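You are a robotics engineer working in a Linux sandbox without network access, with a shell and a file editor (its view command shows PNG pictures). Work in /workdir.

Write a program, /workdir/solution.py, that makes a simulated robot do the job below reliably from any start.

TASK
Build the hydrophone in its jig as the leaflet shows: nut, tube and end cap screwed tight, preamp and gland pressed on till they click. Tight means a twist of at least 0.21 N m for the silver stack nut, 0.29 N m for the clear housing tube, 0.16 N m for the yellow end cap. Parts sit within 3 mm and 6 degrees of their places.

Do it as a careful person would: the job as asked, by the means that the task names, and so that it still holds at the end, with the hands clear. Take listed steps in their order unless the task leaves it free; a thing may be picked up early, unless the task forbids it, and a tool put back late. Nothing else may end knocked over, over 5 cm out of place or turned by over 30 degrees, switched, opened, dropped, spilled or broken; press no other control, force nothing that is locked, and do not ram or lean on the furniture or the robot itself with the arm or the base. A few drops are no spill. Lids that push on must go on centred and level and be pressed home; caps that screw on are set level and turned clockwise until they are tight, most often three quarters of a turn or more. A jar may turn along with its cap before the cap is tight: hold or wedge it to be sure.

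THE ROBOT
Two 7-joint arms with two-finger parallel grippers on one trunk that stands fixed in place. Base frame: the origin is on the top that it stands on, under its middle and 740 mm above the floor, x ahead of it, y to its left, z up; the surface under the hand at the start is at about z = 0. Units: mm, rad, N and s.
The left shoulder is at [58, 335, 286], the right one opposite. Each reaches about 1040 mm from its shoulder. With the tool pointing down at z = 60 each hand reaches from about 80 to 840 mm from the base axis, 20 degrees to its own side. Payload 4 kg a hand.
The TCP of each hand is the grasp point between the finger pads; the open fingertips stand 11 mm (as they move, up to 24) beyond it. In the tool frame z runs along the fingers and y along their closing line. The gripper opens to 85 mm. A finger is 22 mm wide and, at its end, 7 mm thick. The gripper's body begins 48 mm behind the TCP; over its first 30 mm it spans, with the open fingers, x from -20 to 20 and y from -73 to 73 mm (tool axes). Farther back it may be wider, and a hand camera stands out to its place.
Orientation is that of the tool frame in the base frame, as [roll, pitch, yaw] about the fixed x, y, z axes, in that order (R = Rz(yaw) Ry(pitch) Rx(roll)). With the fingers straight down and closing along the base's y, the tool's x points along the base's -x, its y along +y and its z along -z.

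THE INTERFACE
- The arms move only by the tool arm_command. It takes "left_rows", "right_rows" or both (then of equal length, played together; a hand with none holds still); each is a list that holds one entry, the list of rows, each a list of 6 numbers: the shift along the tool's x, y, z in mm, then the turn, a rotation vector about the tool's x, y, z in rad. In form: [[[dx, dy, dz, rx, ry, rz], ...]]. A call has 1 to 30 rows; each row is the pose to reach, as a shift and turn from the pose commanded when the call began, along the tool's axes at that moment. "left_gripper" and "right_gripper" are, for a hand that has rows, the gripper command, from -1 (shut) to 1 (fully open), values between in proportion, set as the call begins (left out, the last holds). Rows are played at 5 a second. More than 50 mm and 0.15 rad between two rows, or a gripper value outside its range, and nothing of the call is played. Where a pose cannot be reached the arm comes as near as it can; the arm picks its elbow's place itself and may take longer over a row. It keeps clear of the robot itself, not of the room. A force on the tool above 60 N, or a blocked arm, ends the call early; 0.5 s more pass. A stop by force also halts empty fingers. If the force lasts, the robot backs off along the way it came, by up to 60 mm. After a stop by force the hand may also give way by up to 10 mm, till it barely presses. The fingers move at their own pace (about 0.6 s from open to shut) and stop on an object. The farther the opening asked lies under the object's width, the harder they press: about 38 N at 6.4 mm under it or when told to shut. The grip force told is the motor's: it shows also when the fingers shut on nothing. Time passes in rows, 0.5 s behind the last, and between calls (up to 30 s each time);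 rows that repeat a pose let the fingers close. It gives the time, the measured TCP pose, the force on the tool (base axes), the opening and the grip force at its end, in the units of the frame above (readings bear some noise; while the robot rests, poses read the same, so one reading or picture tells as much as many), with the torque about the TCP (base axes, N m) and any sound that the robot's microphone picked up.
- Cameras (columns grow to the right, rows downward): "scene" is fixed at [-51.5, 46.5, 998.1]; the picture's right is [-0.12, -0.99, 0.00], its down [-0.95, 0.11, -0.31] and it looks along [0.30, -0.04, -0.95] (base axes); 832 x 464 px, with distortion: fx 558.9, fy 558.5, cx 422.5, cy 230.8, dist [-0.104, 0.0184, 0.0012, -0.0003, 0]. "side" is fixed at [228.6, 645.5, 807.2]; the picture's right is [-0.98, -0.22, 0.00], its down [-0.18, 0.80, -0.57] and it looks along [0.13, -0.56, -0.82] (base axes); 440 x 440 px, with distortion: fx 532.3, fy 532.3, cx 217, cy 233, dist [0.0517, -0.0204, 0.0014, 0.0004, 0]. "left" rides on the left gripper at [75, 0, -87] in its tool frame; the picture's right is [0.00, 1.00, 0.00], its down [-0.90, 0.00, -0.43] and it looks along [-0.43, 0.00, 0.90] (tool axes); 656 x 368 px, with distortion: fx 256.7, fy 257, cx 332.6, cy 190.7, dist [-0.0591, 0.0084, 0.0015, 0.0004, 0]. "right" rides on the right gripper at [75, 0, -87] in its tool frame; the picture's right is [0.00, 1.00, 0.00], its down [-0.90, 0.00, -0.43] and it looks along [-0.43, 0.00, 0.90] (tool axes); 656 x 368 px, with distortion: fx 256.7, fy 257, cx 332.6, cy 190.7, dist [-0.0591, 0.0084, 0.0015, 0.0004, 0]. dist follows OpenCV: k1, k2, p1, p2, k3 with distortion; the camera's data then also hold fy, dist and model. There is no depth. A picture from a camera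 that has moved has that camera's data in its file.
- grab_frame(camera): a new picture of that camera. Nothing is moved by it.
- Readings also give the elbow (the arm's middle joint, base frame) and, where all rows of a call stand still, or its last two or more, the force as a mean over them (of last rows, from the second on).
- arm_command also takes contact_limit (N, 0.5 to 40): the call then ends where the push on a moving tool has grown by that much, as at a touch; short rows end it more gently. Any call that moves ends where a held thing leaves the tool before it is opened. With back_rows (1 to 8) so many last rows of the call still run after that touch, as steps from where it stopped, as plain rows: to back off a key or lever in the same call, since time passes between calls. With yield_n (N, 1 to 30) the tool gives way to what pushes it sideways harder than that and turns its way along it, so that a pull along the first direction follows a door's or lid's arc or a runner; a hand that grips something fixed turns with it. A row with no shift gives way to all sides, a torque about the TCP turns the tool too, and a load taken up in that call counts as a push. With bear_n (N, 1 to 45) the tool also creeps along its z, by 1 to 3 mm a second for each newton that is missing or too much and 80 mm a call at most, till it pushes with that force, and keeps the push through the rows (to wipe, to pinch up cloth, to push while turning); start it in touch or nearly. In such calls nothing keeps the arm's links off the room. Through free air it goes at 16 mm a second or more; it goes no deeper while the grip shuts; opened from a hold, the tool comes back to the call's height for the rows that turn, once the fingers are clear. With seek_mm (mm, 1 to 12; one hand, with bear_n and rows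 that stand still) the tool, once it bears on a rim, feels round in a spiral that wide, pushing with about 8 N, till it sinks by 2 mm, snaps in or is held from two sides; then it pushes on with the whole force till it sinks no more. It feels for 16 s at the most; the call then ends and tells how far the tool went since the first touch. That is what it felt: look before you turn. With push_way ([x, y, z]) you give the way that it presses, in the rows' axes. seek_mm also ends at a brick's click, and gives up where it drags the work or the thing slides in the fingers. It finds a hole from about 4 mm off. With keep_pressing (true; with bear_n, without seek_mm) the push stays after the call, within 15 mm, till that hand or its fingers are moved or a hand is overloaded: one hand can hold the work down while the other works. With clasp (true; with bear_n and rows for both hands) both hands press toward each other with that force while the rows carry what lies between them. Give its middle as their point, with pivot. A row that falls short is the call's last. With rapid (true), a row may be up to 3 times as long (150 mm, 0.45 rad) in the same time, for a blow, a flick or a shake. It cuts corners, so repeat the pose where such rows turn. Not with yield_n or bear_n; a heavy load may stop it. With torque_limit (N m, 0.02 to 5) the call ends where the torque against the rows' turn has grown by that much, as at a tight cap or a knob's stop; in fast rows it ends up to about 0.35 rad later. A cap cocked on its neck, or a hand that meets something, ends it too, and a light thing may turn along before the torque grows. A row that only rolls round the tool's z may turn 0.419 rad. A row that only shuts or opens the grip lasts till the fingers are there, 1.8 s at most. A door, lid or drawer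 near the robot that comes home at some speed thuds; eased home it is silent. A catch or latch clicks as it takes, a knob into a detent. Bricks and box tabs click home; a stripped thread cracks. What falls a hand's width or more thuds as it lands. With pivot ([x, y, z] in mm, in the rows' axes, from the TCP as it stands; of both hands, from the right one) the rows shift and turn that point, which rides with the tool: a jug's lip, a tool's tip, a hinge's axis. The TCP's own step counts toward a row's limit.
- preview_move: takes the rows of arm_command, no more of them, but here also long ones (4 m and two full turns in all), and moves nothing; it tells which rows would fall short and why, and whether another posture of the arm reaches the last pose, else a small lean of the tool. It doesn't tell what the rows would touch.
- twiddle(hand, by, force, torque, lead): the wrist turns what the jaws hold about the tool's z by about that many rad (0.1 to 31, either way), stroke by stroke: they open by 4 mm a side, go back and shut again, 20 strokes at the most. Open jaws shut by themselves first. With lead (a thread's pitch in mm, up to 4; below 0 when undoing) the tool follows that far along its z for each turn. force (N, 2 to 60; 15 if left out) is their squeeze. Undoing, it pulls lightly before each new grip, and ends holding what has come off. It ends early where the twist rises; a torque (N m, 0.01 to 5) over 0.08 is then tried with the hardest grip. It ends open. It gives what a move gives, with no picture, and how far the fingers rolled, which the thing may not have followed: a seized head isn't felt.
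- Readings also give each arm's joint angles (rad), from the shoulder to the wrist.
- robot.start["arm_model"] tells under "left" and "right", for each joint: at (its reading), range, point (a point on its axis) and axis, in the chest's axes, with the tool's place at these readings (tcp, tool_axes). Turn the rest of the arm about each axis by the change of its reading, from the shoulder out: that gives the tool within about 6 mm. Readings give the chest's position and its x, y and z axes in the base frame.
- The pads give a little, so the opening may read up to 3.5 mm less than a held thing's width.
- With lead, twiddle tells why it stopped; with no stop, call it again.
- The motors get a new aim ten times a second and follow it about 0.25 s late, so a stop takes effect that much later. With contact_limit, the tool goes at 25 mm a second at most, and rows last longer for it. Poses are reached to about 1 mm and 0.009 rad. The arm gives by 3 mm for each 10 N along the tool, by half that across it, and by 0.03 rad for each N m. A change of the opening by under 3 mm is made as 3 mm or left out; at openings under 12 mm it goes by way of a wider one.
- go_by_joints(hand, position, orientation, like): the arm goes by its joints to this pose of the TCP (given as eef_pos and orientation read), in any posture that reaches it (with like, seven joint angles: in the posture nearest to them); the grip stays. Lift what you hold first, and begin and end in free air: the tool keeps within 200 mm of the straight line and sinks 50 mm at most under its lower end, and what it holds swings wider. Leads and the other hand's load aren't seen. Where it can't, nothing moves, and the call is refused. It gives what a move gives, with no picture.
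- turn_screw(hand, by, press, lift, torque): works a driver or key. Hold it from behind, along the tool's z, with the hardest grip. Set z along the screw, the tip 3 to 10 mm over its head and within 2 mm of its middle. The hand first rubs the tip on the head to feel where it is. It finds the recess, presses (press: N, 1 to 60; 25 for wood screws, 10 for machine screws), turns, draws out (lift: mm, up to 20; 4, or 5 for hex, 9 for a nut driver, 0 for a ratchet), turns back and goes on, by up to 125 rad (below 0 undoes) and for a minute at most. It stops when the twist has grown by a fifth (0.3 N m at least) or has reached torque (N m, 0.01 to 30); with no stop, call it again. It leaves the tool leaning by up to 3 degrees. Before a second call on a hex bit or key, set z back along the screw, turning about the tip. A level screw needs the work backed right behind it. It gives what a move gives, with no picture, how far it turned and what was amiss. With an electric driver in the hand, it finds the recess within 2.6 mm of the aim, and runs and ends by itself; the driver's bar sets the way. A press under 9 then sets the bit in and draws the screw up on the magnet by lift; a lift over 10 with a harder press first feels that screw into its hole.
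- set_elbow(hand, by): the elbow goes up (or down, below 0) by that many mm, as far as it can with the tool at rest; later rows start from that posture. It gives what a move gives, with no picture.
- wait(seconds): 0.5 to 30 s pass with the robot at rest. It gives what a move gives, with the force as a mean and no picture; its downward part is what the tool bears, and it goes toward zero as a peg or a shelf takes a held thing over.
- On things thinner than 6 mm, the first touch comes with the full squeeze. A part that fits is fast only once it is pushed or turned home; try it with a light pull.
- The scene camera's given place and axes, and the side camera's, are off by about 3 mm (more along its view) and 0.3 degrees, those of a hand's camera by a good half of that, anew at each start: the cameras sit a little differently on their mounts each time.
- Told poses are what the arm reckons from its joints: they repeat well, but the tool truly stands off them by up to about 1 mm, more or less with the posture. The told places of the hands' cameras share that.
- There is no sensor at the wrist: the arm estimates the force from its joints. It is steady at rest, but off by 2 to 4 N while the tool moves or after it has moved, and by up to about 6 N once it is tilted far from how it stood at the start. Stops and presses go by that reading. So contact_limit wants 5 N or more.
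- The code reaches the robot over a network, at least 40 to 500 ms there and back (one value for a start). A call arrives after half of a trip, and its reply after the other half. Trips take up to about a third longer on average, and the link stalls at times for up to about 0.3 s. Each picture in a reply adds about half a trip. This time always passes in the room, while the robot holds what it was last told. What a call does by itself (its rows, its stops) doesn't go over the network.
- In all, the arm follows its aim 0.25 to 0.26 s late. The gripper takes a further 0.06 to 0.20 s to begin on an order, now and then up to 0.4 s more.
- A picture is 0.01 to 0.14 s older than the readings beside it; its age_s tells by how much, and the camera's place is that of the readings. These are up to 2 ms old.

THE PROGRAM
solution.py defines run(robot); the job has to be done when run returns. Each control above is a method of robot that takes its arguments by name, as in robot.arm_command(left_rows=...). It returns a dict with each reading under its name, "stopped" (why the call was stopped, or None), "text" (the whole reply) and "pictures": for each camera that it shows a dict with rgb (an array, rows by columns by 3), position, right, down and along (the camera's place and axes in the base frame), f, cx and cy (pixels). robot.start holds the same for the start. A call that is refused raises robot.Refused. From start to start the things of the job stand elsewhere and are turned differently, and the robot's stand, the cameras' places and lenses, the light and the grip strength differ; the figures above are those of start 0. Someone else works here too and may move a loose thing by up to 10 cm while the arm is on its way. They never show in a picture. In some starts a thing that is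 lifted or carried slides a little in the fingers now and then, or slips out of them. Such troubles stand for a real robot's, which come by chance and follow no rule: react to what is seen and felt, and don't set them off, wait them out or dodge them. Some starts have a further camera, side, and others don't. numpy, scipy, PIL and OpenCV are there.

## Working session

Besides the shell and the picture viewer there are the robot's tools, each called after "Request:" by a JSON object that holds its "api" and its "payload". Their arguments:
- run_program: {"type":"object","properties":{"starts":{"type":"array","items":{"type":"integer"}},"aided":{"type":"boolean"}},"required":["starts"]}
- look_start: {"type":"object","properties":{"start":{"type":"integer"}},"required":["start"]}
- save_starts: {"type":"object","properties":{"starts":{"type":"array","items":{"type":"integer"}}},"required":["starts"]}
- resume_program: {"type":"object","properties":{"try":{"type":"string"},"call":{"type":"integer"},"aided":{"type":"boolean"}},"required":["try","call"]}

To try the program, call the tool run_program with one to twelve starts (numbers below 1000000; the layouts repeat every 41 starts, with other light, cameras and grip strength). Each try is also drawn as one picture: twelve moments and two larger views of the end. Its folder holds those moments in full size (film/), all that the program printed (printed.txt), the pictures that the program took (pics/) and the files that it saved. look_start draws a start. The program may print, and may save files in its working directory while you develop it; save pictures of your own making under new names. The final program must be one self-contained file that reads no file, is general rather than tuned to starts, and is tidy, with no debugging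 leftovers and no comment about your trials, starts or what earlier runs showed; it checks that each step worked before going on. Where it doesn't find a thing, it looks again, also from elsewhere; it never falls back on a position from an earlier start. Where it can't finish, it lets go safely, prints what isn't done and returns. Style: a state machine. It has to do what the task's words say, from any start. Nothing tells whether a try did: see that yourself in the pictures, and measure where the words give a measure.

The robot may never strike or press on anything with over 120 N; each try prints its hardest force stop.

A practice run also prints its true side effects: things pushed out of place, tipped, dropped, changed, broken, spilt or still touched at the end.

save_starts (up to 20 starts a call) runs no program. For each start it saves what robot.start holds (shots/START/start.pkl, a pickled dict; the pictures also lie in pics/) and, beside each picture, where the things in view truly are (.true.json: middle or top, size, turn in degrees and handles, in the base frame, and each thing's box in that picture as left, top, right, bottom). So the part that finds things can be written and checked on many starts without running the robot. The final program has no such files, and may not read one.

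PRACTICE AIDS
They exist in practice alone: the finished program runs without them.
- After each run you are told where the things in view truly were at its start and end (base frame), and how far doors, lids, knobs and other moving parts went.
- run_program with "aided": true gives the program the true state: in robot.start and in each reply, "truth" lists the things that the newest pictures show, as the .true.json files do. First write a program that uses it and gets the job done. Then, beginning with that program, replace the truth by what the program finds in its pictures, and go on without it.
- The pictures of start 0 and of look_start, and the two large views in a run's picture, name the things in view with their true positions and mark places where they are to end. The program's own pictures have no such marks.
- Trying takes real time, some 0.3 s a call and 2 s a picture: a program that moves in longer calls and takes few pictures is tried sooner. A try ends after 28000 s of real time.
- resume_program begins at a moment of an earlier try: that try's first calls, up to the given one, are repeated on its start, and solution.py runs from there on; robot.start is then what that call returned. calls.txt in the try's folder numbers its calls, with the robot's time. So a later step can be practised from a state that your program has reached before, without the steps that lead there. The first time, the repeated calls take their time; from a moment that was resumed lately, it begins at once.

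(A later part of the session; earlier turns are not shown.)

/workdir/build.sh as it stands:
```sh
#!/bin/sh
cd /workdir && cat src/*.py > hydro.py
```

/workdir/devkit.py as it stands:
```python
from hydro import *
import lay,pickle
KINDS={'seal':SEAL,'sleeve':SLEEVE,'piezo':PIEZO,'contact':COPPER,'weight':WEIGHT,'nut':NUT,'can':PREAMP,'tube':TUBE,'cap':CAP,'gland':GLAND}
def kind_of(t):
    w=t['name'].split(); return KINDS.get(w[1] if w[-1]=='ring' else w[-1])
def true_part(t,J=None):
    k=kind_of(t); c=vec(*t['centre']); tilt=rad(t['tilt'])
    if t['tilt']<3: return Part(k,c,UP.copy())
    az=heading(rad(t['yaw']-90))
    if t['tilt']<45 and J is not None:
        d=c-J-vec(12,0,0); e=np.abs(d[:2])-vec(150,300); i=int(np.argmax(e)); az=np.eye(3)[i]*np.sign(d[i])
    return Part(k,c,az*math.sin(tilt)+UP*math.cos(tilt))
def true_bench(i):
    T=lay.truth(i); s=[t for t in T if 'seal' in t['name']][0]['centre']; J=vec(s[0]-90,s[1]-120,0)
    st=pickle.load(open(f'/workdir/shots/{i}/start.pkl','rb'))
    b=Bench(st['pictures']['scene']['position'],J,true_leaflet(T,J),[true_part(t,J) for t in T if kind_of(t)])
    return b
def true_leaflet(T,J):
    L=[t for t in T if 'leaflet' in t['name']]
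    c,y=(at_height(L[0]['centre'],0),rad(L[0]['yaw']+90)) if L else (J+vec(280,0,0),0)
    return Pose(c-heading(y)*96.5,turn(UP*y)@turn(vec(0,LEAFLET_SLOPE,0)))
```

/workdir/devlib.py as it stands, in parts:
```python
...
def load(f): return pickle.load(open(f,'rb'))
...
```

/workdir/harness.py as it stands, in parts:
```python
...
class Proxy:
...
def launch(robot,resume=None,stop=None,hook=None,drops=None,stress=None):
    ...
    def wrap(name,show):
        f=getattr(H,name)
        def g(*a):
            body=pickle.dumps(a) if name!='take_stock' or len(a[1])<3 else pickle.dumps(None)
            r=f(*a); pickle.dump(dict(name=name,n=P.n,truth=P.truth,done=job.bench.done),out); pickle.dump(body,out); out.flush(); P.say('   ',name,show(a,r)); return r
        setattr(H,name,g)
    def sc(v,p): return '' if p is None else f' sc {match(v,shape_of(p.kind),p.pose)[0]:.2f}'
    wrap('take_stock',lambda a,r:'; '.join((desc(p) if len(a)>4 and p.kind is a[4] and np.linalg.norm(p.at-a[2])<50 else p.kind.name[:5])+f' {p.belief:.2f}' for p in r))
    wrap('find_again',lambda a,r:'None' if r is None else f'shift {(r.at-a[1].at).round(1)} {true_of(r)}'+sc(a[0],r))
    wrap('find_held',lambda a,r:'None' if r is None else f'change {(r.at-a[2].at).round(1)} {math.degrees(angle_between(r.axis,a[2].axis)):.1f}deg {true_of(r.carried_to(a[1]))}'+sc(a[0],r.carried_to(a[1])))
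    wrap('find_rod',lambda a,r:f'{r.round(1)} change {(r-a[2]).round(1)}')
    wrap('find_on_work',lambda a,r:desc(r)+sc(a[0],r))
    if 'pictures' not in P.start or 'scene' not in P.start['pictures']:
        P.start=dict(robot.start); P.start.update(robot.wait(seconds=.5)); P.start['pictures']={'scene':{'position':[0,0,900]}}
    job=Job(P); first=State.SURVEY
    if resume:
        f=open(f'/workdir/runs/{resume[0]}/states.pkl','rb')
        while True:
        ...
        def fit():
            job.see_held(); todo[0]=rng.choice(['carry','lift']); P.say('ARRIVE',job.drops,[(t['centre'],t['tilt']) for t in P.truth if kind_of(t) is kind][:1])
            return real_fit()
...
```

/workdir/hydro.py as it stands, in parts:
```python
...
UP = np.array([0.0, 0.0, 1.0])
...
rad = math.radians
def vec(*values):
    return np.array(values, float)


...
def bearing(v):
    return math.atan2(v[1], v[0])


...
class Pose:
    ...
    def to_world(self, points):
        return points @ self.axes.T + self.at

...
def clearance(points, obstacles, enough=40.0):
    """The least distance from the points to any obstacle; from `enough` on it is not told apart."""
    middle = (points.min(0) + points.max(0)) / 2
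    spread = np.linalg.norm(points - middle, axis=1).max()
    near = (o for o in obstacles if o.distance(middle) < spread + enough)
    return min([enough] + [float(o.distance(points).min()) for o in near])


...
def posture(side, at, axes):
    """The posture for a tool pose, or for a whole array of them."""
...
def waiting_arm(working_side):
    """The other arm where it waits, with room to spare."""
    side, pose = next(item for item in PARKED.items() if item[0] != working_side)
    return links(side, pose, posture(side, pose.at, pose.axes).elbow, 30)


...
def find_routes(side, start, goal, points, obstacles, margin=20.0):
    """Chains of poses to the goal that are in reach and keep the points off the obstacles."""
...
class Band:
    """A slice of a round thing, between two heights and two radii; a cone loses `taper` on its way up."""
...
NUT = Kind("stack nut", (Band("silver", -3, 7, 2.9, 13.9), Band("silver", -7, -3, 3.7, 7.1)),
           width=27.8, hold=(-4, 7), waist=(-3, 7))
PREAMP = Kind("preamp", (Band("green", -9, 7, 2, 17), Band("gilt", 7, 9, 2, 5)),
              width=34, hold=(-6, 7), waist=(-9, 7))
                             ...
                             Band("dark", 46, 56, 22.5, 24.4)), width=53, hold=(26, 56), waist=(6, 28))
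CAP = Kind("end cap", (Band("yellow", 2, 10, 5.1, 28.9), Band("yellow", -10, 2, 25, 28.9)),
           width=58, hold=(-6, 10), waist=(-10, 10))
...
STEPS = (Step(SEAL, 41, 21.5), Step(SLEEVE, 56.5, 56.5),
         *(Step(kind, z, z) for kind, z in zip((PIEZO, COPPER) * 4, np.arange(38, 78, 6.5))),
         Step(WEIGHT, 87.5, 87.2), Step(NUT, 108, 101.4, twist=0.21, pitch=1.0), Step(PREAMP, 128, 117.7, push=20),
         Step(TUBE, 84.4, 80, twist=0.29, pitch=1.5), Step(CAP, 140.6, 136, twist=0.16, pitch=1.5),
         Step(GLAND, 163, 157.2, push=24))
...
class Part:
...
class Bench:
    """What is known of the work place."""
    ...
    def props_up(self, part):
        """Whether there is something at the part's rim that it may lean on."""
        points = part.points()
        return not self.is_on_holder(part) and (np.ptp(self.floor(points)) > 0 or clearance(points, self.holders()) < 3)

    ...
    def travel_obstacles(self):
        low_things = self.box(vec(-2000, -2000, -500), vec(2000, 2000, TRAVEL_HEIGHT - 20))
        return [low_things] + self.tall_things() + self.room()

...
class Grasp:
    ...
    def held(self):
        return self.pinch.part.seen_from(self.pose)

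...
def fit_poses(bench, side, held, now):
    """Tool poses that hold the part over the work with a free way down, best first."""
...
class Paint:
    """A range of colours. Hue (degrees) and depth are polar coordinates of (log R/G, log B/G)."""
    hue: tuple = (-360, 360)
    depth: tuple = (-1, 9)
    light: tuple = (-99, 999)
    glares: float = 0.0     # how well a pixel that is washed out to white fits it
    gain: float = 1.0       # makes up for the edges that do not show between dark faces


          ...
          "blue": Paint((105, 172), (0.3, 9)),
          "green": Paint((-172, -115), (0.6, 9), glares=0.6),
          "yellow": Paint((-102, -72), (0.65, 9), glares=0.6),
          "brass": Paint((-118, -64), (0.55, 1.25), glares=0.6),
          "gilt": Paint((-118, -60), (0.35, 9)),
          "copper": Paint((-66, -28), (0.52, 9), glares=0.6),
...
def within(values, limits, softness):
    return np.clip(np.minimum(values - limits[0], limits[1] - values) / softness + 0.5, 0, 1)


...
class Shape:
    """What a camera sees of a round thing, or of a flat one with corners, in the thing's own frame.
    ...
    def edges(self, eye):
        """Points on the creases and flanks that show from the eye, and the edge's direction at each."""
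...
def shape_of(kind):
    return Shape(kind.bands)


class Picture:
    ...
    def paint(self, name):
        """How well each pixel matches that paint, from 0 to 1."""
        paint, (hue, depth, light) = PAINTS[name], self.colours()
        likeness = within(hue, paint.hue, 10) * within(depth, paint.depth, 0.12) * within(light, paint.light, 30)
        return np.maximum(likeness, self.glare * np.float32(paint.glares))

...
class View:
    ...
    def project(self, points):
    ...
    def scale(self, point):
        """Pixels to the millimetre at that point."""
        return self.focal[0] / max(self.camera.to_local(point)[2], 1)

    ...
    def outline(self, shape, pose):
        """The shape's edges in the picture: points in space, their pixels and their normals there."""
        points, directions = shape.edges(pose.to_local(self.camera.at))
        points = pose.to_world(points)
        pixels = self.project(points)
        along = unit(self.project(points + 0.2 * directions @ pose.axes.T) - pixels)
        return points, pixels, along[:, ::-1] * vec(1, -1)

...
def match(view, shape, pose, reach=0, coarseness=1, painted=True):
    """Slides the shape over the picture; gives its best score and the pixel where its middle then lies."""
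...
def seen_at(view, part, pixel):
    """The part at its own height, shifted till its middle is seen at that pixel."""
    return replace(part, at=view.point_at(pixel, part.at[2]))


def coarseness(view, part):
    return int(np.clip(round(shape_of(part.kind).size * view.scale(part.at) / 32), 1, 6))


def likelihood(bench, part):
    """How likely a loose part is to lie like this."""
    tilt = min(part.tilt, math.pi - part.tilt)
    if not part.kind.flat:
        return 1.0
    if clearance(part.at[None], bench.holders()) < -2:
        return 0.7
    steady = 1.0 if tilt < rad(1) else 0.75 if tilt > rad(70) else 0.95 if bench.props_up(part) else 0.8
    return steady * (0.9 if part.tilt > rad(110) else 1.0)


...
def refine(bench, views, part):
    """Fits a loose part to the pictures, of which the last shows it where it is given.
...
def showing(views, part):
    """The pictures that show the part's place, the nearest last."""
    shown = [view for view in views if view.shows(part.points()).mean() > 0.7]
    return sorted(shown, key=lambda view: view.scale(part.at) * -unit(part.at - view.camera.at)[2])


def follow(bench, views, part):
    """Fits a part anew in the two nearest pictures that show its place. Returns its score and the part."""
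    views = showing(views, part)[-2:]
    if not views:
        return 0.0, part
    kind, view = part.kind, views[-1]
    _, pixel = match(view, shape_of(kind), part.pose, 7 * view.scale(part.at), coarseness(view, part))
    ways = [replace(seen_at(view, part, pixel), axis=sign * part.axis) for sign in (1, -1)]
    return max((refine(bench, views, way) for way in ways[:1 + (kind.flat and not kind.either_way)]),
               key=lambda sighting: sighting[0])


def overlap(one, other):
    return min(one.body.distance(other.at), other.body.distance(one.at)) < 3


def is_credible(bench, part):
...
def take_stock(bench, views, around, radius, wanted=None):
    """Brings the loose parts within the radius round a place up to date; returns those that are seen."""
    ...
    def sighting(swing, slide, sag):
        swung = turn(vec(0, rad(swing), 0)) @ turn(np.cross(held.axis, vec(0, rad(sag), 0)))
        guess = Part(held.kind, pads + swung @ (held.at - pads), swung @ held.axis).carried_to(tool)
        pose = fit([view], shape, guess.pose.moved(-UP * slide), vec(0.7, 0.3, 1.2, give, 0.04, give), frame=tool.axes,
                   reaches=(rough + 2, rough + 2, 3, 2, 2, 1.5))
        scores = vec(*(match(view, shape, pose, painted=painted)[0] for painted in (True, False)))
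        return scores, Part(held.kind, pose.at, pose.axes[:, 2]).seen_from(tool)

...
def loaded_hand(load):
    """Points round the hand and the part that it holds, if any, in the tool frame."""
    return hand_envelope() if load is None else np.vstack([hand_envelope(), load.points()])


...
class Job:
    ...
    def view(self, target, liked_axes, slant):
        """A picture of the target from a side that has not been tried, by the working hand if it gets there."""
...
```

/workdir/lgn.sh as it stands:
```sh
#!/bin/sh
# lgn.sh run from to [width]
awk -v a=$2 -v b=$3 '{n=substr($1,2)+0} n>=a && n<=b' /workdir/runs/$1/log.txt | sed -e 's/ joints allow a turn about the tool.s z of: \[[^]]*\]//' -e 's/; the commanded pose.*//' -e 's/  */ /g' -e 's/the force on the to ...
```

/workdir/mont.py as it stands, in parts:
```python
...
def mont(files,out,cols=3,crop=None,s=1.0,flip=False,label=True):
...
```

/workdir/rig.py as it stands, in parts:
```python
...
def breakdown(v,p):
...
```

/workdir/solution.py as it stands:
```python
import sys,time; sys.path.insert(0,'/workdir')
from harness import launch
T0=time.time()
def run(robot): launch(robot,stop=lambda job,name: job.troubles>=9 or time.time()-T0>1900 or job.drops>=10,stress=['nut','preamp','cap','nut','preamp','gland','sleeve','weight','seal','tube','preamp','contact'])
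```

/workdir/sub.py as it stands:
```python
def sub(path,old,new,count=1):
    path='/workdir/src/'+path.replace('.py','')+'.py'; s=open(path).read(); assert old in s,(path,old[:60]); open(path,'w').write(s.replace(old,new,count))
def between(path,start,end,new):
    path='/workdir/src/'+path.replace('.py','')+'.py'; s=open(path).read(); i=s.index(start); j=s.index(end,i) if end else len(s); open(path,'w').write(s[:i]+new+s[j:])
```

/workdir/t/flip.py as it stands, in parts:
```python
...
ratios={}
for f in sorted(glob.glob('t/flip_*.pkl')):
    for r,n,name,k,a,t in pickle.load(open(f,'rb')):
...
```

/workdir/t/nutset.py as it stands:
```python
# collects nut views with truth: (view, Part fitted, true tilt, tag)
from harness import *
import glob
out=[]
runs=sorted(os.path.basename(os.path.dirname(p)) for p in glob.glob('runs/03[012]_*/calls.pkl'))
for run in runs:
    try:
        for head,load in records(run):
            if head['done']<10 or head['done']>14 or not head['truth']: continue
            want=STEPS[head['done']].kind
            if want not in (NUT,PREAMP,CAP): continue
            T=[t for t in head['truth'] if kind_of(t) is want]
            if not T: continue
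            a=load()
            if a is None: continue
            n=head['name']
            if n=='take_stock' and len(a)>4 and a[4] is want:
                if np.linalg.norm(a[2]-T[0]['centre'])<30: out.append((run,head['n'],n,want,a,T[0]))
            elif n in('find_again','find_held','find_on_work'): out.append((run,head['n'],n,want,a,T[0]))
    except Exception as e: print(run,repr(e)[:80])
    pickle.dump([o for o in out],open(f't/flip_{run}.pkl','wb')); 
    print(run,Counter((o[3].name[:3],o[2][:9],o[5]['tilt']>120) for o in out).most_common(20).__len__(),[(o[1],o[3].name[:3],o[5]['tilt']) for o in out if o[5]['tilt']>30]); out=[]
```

```bash
cd /workdir && export OMP_NUM_THREADS=1 && sed -i "s/runs\/03\[012\]_\*/runs\/033_*/; s/if head\['done'\]<10 or head\['done'\]>14 or not head\['truth'\]: continue/if not head['truth']: continue/; s/want=STEPS\[head\['done'\]\].kind/want=KN[open(f'runs\/{run}\/printed.txt').readline()[7:].strip()]/" t/nutset.py && python - < t/nutset.py | cut -c1-420; cat > t/nutshow2.py <<'E'
from harness import *; import glob; from mont import mont
ims=[]
def crop(v,at,r,tag):
    c=v.project(at); h=int(r*v.scale(at)); im=np.clip(v.picture.rgb,0,255).astype(np.uint8)[:,:,::-1]
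    im=cv2.getRectSubPix(np.ascontiguousarray(im),(2*h,2*h),tuple(map(float,c))); im=cv2.resize(im,(170,170),interpolation=cv2.INTER_CUBIC)
    cv2.putText(im,tag,(2,11),0,.38,(255,0,255),1); return im
for f in sorted(glob.glob('t/flip_033*')):
    for r,n,name,k,a,t in pickle.load(open(f,'rb')):
        if t['tilt']<60 or name not in('take_stock','find_held'): continue
        vs=a[1] if name=='take_stock' else [a[0]]
        for v in vs: ims.append(crop(v,vec(*t['centre']),k.radius*1.6,f"{r[-2:]}:{n} {name[5:9]} {t['tilt']}"))
print(len(ims)); mont(ims[:63],'v/a.png',9)
E
python - < t/nutshow2.py
```

```text
033_start82 0 []
033_start83 4 [(119, 'sta', 90), (122, 'sta', 90), (126, 'sta', 90), (173, 'sta', 90), (294, 'sta', 90)]
033_start84 6 [(191, 'pre', 155), (195, 'pre', 155), (202, 'pre', 85), (213, 'pre', 90), (218, 'pre', 90), (225, 'pre', 90), (229, 'pre', 90), (286, 'pre', 90), (300, 'pre', 90), (306, 'pre', 90), (414, 'pre', 180), (417, 'pre', 180), (420, 'pre', 180), (429, 'pre', 180), (434, 'pre', 180), (444, 'pre', 180), (521, 'pre', 180), (526, 'pre', 180), (533, 'pre', 90), (546, 'pre', 90), (550, 'pre', 90)]
033_start85 0 []
033_start86 3 [(83, 'sta', 90), (105, 'sta', 90), (128, 'sta', 90)]
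033_start87 0 []
033_start88 0 []
033_start89 8 [(276, 'end', 171), (279, 'end', 171), (282, 'end', 171), (291, 'end', 171), (295, 'end', 171), (300, 'end', 171), (314, 'end', 166), (318, 'end', 166), (323, 'end', 166), (337, 'end', 166), (341, 'end', 166), (346, 'end', 166)]
033_start90 7 [(159, 'pre', 90), (162, 'pre', 90), (165, 'pre', 90), (193, 'pre', 90), (197, 'pre', 90), (360, 'pre', 162), (363, 'pre', 162), (367, 'pre', 162), (378, 'pre', 162), (382, 'pre', 162), (390, 'pre', 88), (402, 'pre', 90), (406, 'pre', 90)]
033_start91 0 []
033_start92 8 [(92, 'pre', 161), (95, 'pre', 161), (98, 'pre', 161), (107, 'pre', 161), (111, 'pre', 161), (120, 'pre', 161), (124, 'pre', 161), (131, 'pre', 164), (142, 'pre', 180), (146, 'pre', 180), (153, 'pre', 90), (164, 'pre', 90), (168, 'pre', 90), (362, 'pre', 91), (373, 'pre', 88), (377, 'pre', 88), (442, 'pre', 180), (445, 'pre', 180), (448, 'pre', 180), (458, 'pre', 180), (462, 'pre', 180), (471, 'pre', 90
033_start95 0 []
59
```

View /workdir/v/a.png

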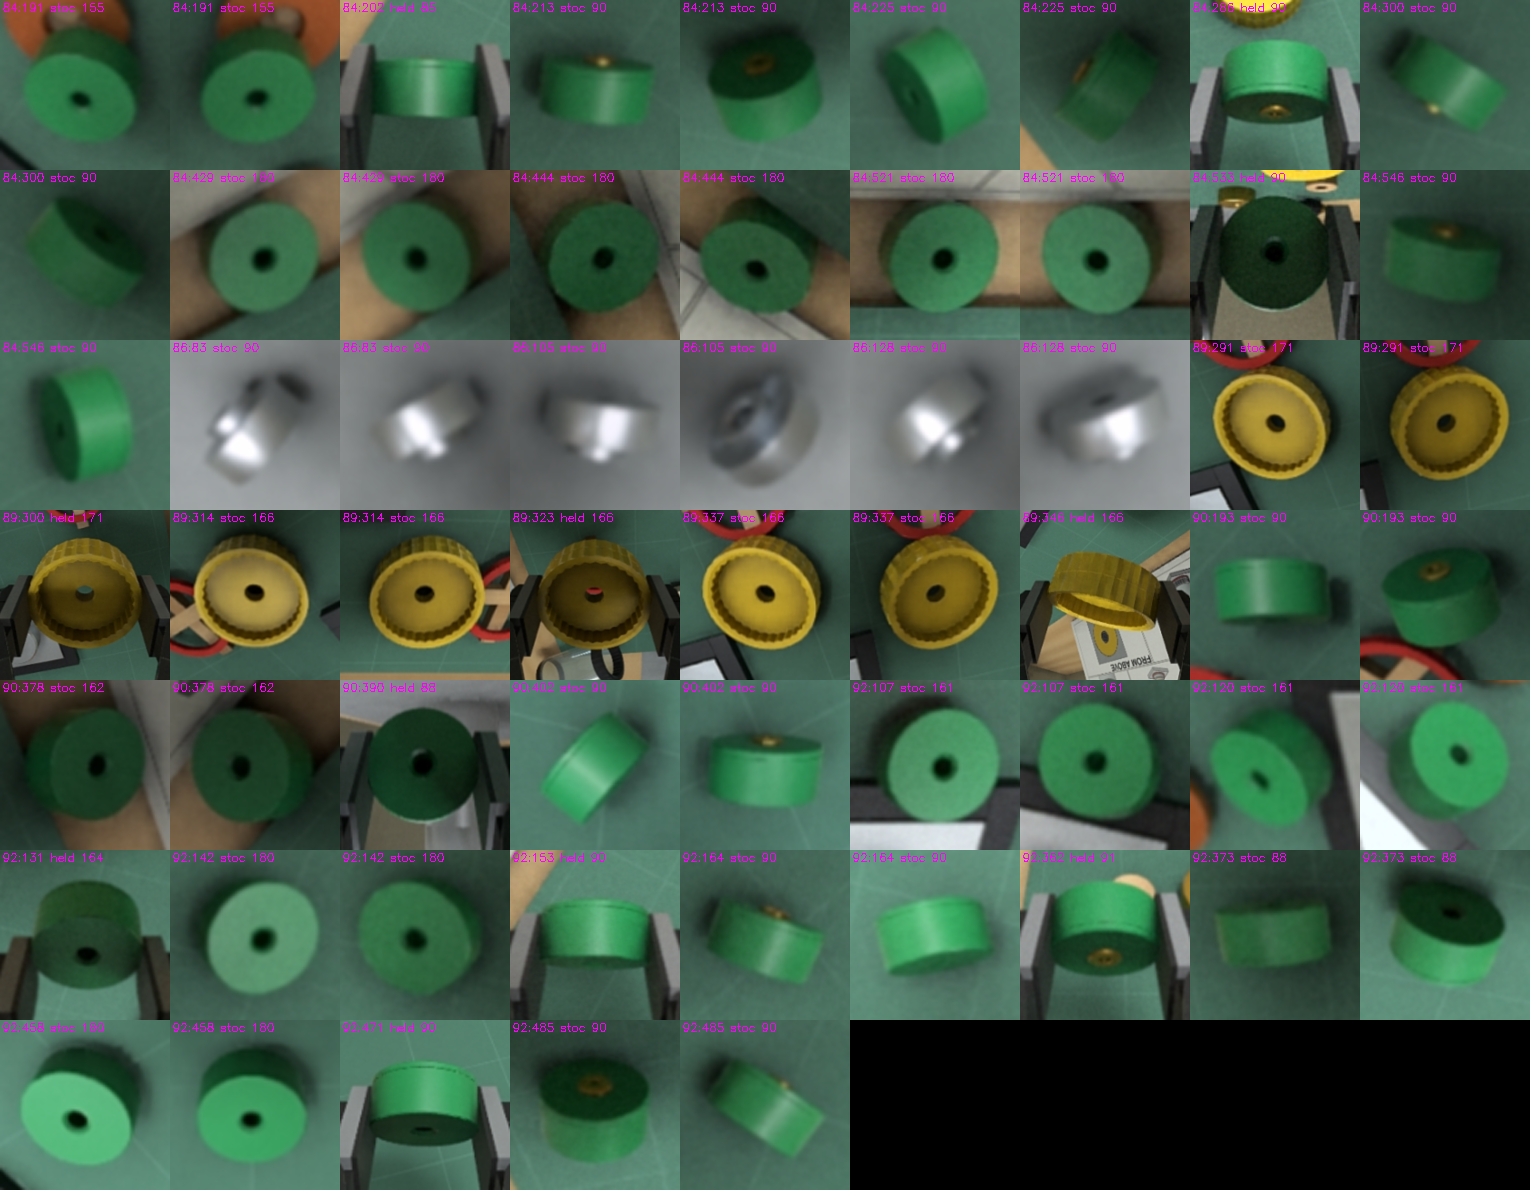

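```bash
cd /workdir && export OMP_NUM_THREADS=1 && cat > t/x.py <<'E'
from harness import *; from rig import *; from mont import mont
ims=[]
for r,n,name,k,a,t in pickle.load(open('t/flip_033_start89.pkl','rb')):
    if name!='take_stock' or t['tilt']<90: continue
    b,views=a[:2]; P=[p for p in take_stock(*a) if p.kind is k][0]; print(n,t['centre'],P.at.round(1),P.axis.round(2),round(P.belief,2))
    g=replace(P,axis=-P.axis if P.axis[2]>0 else P.axis); sh=shape_of(k)
    pose=fit(views,sh,Pose(vec(*t['centre']),g.pose.axes),vec(3,3,3,.2,.2,.2),reaches=(7,5,4,3,2,2,1.5)); q=Part(k,pose.at,pose.axes[:,2]); print('  free',q.at.round(1),q.axis.round(2),[round(float(match(v,sh,pose)[0]),2) for v in views],likelihood(b,q))
    for fl in (0,2,4,5,6,7):
        row=[]
        for ri in (23.5,24.5,25,25.5,26.5):
            s=Shape((Band('yellow',fl,10,5.1,28.9),Band('yellow',-10,fl,ri,28.9))); p=fit(views,s,pose,vec(3,3,3,.2,.2,.2)); row.append(np.mean([match(v,s,p)[0] for v in views]))
        print('   floor',fl,np.round(row,2))
    ims+=[crop(v,x,250) for v in views for x in (P,q)]
mont(ims,'v/a.png',4)
E
python - < t/x.py
```

```text
291 [392.0, 122.0, 23.0] [392.8 122.3  23.7] [-0.   -0.17  0.98] 0.54
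  free [392.7 122.2  23.7] [ 0.    0.16 -0.99] [0.58, 0.58] 0.855
   floor 0 [0.59 0.64 0.61 0.54 0.5 ]
   floor 2 [0.57 0.58 0.58 0.57 0.54]
   floor 4 [0.57 0.56 0.53 0.5  0.52]
   floor 5 [0.58 0.57 0.53 0.49 0.51]
   floor 6 [0.57 0.57 0.54 0.5  0.49]
   floor 7 [0.57 0.58 0.55 0.51 0.49]
314 [389.0, 125.0, 26.0] [389.5 125.   25.3] [-0.03 -0.22  0.97] 0.36
  free [389.5 125.   25.6] [ 0.03  0.24 -0.97] [0.4, 0.55] 0.7200000000000001
   floor 0 [0.49 0.53 0.49 0.42 0.38]
   floor 2 [0.48 0.48 0.48 0.44 0.41]
   floor 4 [0.48 0.47 0.42 0.4  0.39]
   floor 5 [0.48 0.48 0.42 0.39 0.38]
   floor 6 [0.49 0.48 0.43 0.39 0.36]
   floor 7 [0.49 0.48 0.44 0.4  0.37]
337 [390.0, 124.0, 25.0] [390.1 124.1  26.5] [-0.15  0.42  0.89] 0.42
  free [389.9 124.   25.4] [ 0.12 -0.42 -0.9 ] [0.3, 0.38] 0.855
   floor 0 [0.33 0.34 0.33 0.32 0.29]
   floor 2 [0.34 0.34 0.34 0.32 0.27]
   floor 4 [0.32 0.33 0.32 0.31 0.27]
   floor 5 [0.31 0.31 0.3  0.31 0.27]
   floor 6 [0.31 0.32 0.31 0.3  0.26]
   floor 7 [0.31 0.32 0.31 0.3  0.26]
```

View /workdir/v/a.png

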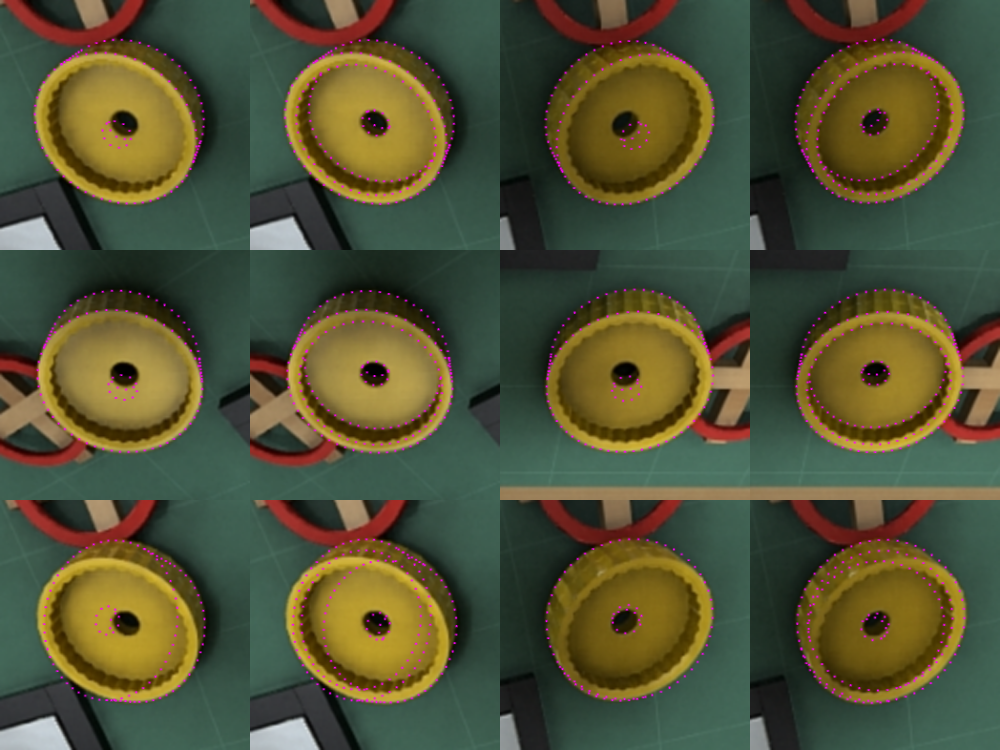

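```bash
cd /workdir && export OMP_NUM_THREADS=1 && cat > t/x.py <<'E'
from sub import *
sub('d_kit','''(Band("green", -9, 7, 2, 17), Band("gilt", 7, 9, 2, 5)),''','''(Band("green", -9, 7, 5.5, 17), Band("green", -9, 7, 3.2, 5.5), Band("gilt", 7, 9, 2, 5)),''')
sub('d_kit','''(Band("yellow", 2, 10, 5.1, 28.9), Band("yellow", -10, 2, 25, 28.9))''','''(Band("yellow", 0.3, 10, 5.1, 28.9), Band("yellow", -10, 0.3, 24.6, 28.9))''')
sub('g_eyes','''    steady = 1.0 if tilt < rad(1) else 0.75 if tilt > rad(70) else 0.95 if bench.props_up(part) else 0.8
    return steady * (0.9 if part.tilt > rad(110) else 1.0)
''','''    return 1.0 if tilt < rad(1) else 0.75 if tilt > rad(70) else 0.95 if bench.props_up(part) else 0.8
''')
between('h_stock','def follow(','def overlap','''def follow(bench, views, part):
    """Fits a part anew in the two nearest pictures that show its place, whichever way up explains more of its edges.
    Returns its score and the part."""
    def explained(sighting):
        return sighting[0] * math.sqrt(sum(len(view.outline(shape, sighting[1].pose)[0]) for view in views))

    views, kind, shape = showing(views, part)[-2:], part.kind, shape_of(part.kind)
    if not views:
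        return 0.0, part
    _, pixel = match(views[-1], shape, part.pose, 7 * views[-1].scale(part.at), coarseness(views[-1], part))
    part = seen_at(views[-1], part, pixel)
    axes = (part.axis, -part.axis) if kind.flat and not kind.either_way else (part.axis,)
    return max((refine(bench, views, replace(part, axis=axis)) for axis in axes), key=explained)


''')
E
python - < t/x.py && ./build.sh && cat > t/flip2.py <<'E'
from harness import *; import glob
res={}
for f in sorted(glob.glob(os.environ.get('G','t/flip_*.pkl'))):
    for r,n,name,k,a,t in pickle.load(open(f,'rb')):
        if name!='take_stock' or k not in (NUT,PREAMP,CAP): continue
        b,views=a[:2]; P=[p for p in take_stock(*a) if p.kind is k and np.linalg.norm(p.at-t['centre'])<10]
        if not P: print('MISS',r,n,t['centre'],t['tilt']); continue
        p=P[0]; vs=showing(views,p)[-2:]; sh=shape_of(k)
        s=[refine(b,vs,replace(p,axis=sg*p.axis)) for sg in (1,-1)]; s=[a*math.sqrt(sum(len(v.outline(sh,q.pose)[0]) for v in vs)) for a,q in s]
        if abs(math.degrees(p.tilt)-t['tilt'])>12: print('WRONG',r,n,t['tilt'],round(math.degrees(p.tilt)))
        if 70<t['tilt']<110: print('  edge',r[-2:],n,k.name,round(p.belief,2),round(s[0]/s[1],2),'az',round((math.degrees(bearing(p.axis))-t['yaw']+90)%360),end=';'); continue
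        res.setdefault((k.name,t['tilt']>90),[]).append((round(float(s[0]/s[1]),2),round(float(p.belief),2),r[-2:]+f':{n}'))
print()
for k,v in res.items(): print(k,sorted(v)[:5],len(v),'least belief',sorted(round(x[1],2) for x in v)[:4])
E
python - < t/flip2.py; ./lgn.sh 033_start83 80 86 250; ./lgn.sh 033_start95 78 92 250
```

```text
  edge 41 569 stack nut 0.27 8.07 az 359;  edge 41 580 stack nut 0.33 8.62 az 0;MISS 032_start58 642 [416.0, -31.0, 18.0] 0
  edge 84 213 preamp 0.31 1.08 az 179;  edge 84 225 preamp 0.34 1.82 az 180;  edge 84 300 preamp 0.27 3.67 az 180;MISS 033_start84 444 [532.0, -56.0, 9.0] 180
  edge 84 546 preamp 0.36 1.43 az 359;MISS 033_start86 83 [88.0, -179.0, 14.0] 90
MISS 033_start86 105 [88.0, -179.0, 14.0] 90
MISS 033_start86 128 [88.0, -179.0, 14.0] 90
  edge 90 193 preamp 0.34 2.5 az 0;  edge 90 402 preamp 0.37 1.48 az 183;WRONG 033_start92 107 161 180
  edge 92 164 preamp 0.36 2.02 az 359;  edge 92 373 preamp 0.37 7.4 az 354;  edge 92 485 preamp 0.24 1.46 az 360;
('stack nut', False) [(1.7, 0.63, '47:473'), (1.77, 0.55, '49:372'), (1.77, 0.62, '43:463'), (1.81, 0.59, '53:363'), (1.82, 0.64, '41:524')] 28 least belief [0.53, 0.54, 0.55, 0.56]
('preamp', False) [(1.15, 0.31, '84:275'), (1.3, 0.28, '92:350'), (1.34, 0.26, '92:314'), (1.41, 0.5, '90:313'), (1.56, 0.29, '92:186')] 61 least belief [0.26, 0.28, 0.29, 0.3]
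('end cap', False) [(1.34, 0.61, '89:188'), (1.4, 0.73, '59:645'), (1.44, 0.75, '89:52'), (1.48, 0.57, '44:498'), (1.48, 0.58, '58:716')] 27 least belief [0.52, 0.53, 0.54, 0.54]
('stack nut', True) [(1.65, 0.36, '54:478'), (1.65, 0.43, '57:523'), (2.15, 0.41, '57:502'), (2.17, 0.55, '41:547')] 4 least belief [0.36, 0.41, 0.43, 0.55]
('preamp', True) [(11.82, 0.59, '92:458'), (12.45, 0.6, '92:120'), (12.57, 0.57, '84:191'), (12.66, 0.56, '90:378'), (12.68, 0.54, '84:429')] 8 least belief [0.41, 0.43, 0.54, 0.56]
('end cap', True) [(1.28, 0.36, '89:337'), (1.29, 0.39, '89:291'), (1.44, 0.41, '89:314')] 3 least belief [0.36, 0.39, 0.41]
[80 151] find_again shift [ 0.1 -0.1 -0. ] true [415.0, -30.0, 16.0] tilt 0 err [-0.1 -0.3 0. ] sc 0.64
[84 160] TROUBLE the fingers did not get the stack nut
[84 160] RECOVER 0 l cpu 33
[85 161] CHOOSE 0 l cpu 33
[85 161] LOOK 0 l cpu 33
[79 162] find_again shift [ 0.2 -0.1 -0. ] true [432.0, -404.0, 19.0] tilt 90 err [-0.2 0.2 -0.2] sc 0.58
[83 173] FIT 0 r cpu 31
[84 173] find_held change [-0.3 0. -0.5] 0.7deg true [432.0, -403.0, 91.0] tilt 90 err [-0.3 -0.5 0.6] sc 0.51
[84 173] ARRIVE 1 [([432.0, -403.0, 91.0], 90)]
[84 173] TROUBLE there is no way to the work with the cable gland
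[84 173] RECOVER 0 r cpu 31
[85 175] STAGE 0 r cpu 31
[88 179] MOVED black cable gland [ 435. -295. 91.] [ 435. -286. 19.] 90 15.0 hands [430. 420. 290.] [ 435. -280. 106.]
[89 181] INJECT cable gland carry [ 435. -280. 106.] after troubles 2
[89 181] TROUBLE injected drop
[89 181] RECOVER 0 r cpu 31
[90 182] SEARCH 0 r cpu 31
```

```bash
cd /workdir && export OMP_NUM_THREADS=1 && cat > t/x.py <<'E'
from harness import *; from rig import *; from mont import mont
H.STEPS=(STEPS[-1],)+STEPS[:-1]
f=open('runs/033_start95/states.pkl','rb')
while True:
    st=pickle.load(f)
    if st['n']==83: break
b=Bench(0*UP); b.__dict__.update(st['bench']); held=st['job']['held']; now=st['arms']['right'][0]
print(held.at.round(1),held.axis.round(2),now.at.round(),now.axes.round(2),posture('right',now.at,now.axes).joints.round(2))
for p in islice(fit_poses(b,'right',held,now),8):
    s=posture('right',p.at,p.axes); obs=b.travel_obstacles()+waiting_arm('right')
    print(p.at.round(),p.axes[:,2].round(2),s.joints.round(2),round(float(s.slack),2),clearance(p.to_world(loaded_hand(held)),obs),any(find_routes('right',now,p,loaded_hand(held),obs)))
H.STEPS=STEPS
ims=[]
for run,ns in (('032_start58',(642,)),('033_start92',(314,350,186)),('033_start84',(275,444))):
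    for r,n,name,k,a,t in pickle.load(open(f't/flip_{run}.pkl','rb')):
        if n in ns and name=='take_stock':
            p=Part(k,vec(*t['centre']),UP*(1 if t['tilt']<90 else -1)); pose=fit(a[1],shape_of(k),p.pose,vec(3,3,1,.1,.1,.1)); p=Part(k,pose.at,pose.axes[:,2])
            for v in a[1]: print(run,n,t['tilt'],f'{match(v,shape_of(k),pose)[0]:.2f}',breakdown(v,p)); ims.append(crop(v,p,200))
mont(ims,'v/a.png',6)
E
python - < t/x.py
```

```text
[ 2.5 -0.  15.1] [-1.  0. -0.] [ 431. -401.  106.] [[ 0.3  -0.95  0.01]
 [-0.95 -0.3  -0.01]
 [ 0.01 -0.   -1.  ]] [376.33  -0.17 129.82  -0.02   0.65   2.03]
[ 345. -130.  157.] [ 0.71 -0.71 -0.  ] [ 429.32    1.41 -129.03   -0.95    1.66    3.27] 0.29 -3.025951839103641 False
[ 363. -154.  157.] [-0.5   0.87 -0.  ] [ 467.78   -0.19 -129.03    0.88    1.75    2.93] 0.23 -3.025951839103641 False
[ 348. -128.  157.] [ 0.5  -0.87 -0.  ] [ 494.32    1.29 -129.03   -0.83    1.81    3.4 ] 0.17 -3.025951839103641 False
032_start58 642 0 0.00 edge 0.62 clear 1.00 green 0.02 (h-149 d0.50 l155) gilt 0.00 (h-116 d0.08 l213)
032_start58 642 0 0.55 edge 0.62 clear 1.00 green 0.91 (h-150 d0.88 l99) gilt 0.94 (h-81 d0.75 l104)
033_start92 186 0 0.01 edge 0.71 clear 1.00 green 0.01 (h-149 d0.50 l169) gilt 0.01 (h-105 d0.21 l234)
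033_start92 186 0 0.60 edge 0.67 clear 1.00 green 0.89 (h-147 d0.83 l102) gilt 1.00 (h-75 d0.74 l134)
033_start92 314 14 0.01 edge 0.57 clear 1.00 green 0.12 (h-147 d0.38 l201) gilt 0.00 (h-122 d0.06 l240)
033_start92 314 14 0.51 edge 0.57 clear 1.00 green 0.95 (h-150 d1.03 l115) gilt 0.92 (h-80 d0.79 l119)
033_start92 350 14 0.01 edge 0.38 clear 1.00 green 0.30 (h-149 d0.49 l182) gilt 0.00 (h-117 d0.12 l228)
033_start92 350 14 0.35 edge 0.42 clear 1.00 green 0.97 (h-151 d1.05 l121) gilt 0.82 (h-80 d0.81 l117)
033_start84 275 0 0.58 edge 0.64 clear 1.00 green 0.97 (h-153 d0.97 l161) gilt 0.90 (h-82 d0.68 l163)
033_start84 275 0 0.02 edge 0.57 clear 1.00 green 0.33 (h-154 d0.46 l192) gilt 0.00 (h-98 d0.11 l243)
033_start84 444 180 0.51 edge 0.53 clear 0.76 green 1.00 (h-148 d0.90 l71)
033_start84 444 180 0.44 edge 0.54 clear 0.75 green 0.91 (h-146 d0.78 l80)
```

View /workdir/v/a.png

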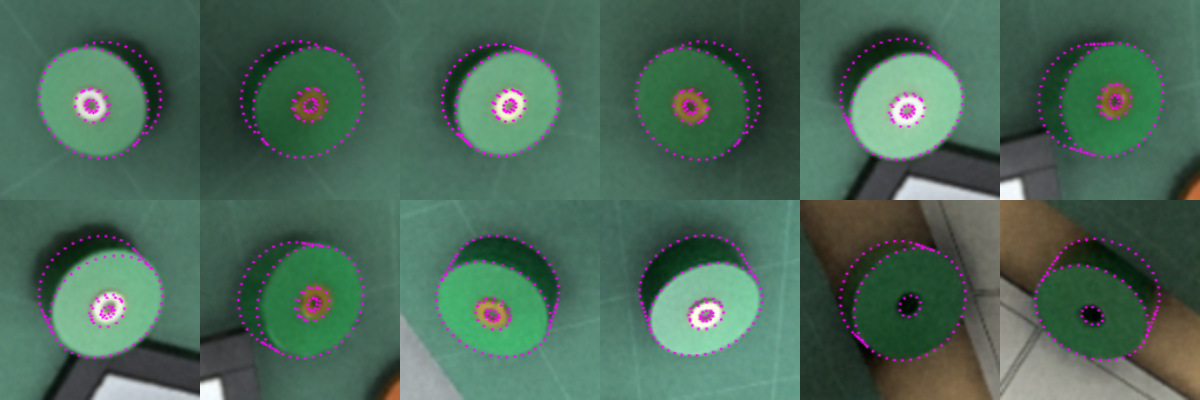

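```bash
cd /workdir && export OMP_NUM_THREADS=1 && cat > t/x.py <<'E'
from sub import *
sub('f_sight','''    gain: float = 1.0 ''','''    pales: float = 0.0      # how much of its depth a sheen takes away
    gain: float = 1.0 ''')
sub('f_sight','''"green": Paint((-172, -115), (0.6, 9), glares=0.6),''','''"green": Paint((-172, -115), (0.6, 9), glares=0.6, pales=0.2),''')
sub('f_sight','''"gilt": Paint((-118, -60), (0.35, 9)),''','''"gilt": Paint((-118, -60), (0.35, 9), glares=0.6, pales=0.2),''')
sub('f_sight','''        likeness = within(hue, paint.hue, 10) * within(depth, paint.depth, 0.12) * within(light, paint.light, 30)
''','''        depth = depth + paint.pales * within(light, (150, 999), 30)
        likeness = within(hue, paint.hue, 10) * within(depth, paint.depth, 0.12) * within(light, paint.light, 30)
''')
E
python - < t/x.py && ./build.sh && python - < t/flip2.py | grep -v edge; cat t/stock.py | head -30
```

```text
MISS 033_start86 105 [88.0, -179.0, 14.0] 90
MISS 033_start86 128 [88.0, -179.0, 14.0] 90
('stack nut', False) [(1.7, 0.63, '47:473'), (1.77, 0.55, '49:372'), (1.77, 0.62, '43:463'), (1.81, 0.59, '53:363'), (1.82, 0.64, '41:524')] 28 least belief [0.53, 0.54, 0.55, 0.56]
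('preamp', False) [(1.31, 0.44, '84:275'), (1.4, 0.45, '92:350'), (1.41, 0.5, '90:313'), (1.43, 0.35, '92:314'), (1.59, 0.58, '58:580')] 62 least belief [0.35, 0.35, 0.37, 0.4]
('end cap', False) [(1.34, 0.61, '89:188'), (1.4, 0.73, '59:645'), (1.44, 0.75, '89:52'), (1.48, 0.57, '44:498'), (1.48, 0.58, '58:716')] 27 least belief [0.52, 0.53, 0.54, 0.54]
('stack nut', True) [(1.65, 0.36, '54:478'), (1.65, 0.43, '57:523'), (2.15, 0.41, '57:502'), (2.17, 0.55, '41:547')] 4 least belief [0.36, 0.41, 0.43, 0.55]
('preamp', True) [(11.84, 0.59, '92:458'), (12.45, 0.6, '92:120'), (12.57, 0.57, '84:191'), (12.66, 0.56, '90:378'), (12.68, 0.54, '84:429')] 8 least belief [0.42, 0.54, 0.56, 0.57]
('end cap', True) [(1.28, 0.36, '89:337'), (1.29, 0.39, '89:291'), (1.44, 0.41, '89:314')] 3 least belief [0.36, 0.39, 0.41]
from harness import *; from rig import *
_ts=take_stock
def take_stock(*a): return {p:p.belief for p in _ts(*a)}
import glob
# replays recorded take_stock calls with a wanted kind; prints those that disagree with the truth
tot=Counter(); t0=time.time()
only=os.environ.get('K')
for run in [r[5:] for r in sorted(glob.glob('runs/'+os.environ.get('R','027')+'*'))][int(os.environ.get('A',0))::int(os.environ.get('N',1))]:
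    if not os.path.exists(f'runs/{run}/calls.pkl'): continue
    for head,load in records(run,'take_stock'):
        if only and STEPS[min(head['done'],14)].kind.name!=only and not os.environ.get('ALL'): continue
        a=load()
        if a is None or len(a)<5: continue
        b,views,around,radius,K=a
        if only and K.name!=only: continue
        sc=take_stock(b,views,around,radius,K)
        T=[true_part(t,b.jig) for t in head['truth'] if kind_of(t) is K and t['centre'][2]>-50 and np.linalg.norm(vec(*t['centre'][:2])-b.jig[:2])>15]
        vis=[q for q in T if showing(views,q) and np.linalg.norm((q.at-around)[:2])<radius]
        got={p:s for p,s in sc.items() if p.kind is K}; msg=[]
        for p,s in got.items():
            q=min(T,key=lambda q:np.linalg.norm(q.at-p.at)) if T else None
            e=np.linalg.norm(q.at-p.at) if q else 999; an=min(abs(math.degrees(p.tilt-q.tilt)),abs(180-math.degrees(p.tilt+q.tilt)) if K.either_way else 999) if q else 0
            if e>3+3*(len(views)<2) or an>10: msg.append(f'WRONG {p.at.round()} sc {s:.2f} e{e:.0f} a{an:.0f}'); tot['wrong']+=1
            elif s<float(os.environ.get('LOW',.3)): msg.append(f'low {s:.2f} tilt {math.degrees(p.tilt):.0f}'); tot['low']+=1
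            else: tot['ok']+=1
        for q in vis:
            if not any(np.linalg.norm(p.at-q.at)<10 for p in got): msg.append(f'MISS {q.at.round()} tilt {math.degrees(q.tilt):.0f}'); tot['miss']+=1
        if msg: print(f"{run}:{head['n']}",K.name,len(views),'; '.join(msg),flush=True)
print(dict(tot),f'{time.time()-t0:.0f}s')
```

```bash
cd /workdir && cp hydro.py solution.py
```

```text
(no output)
```

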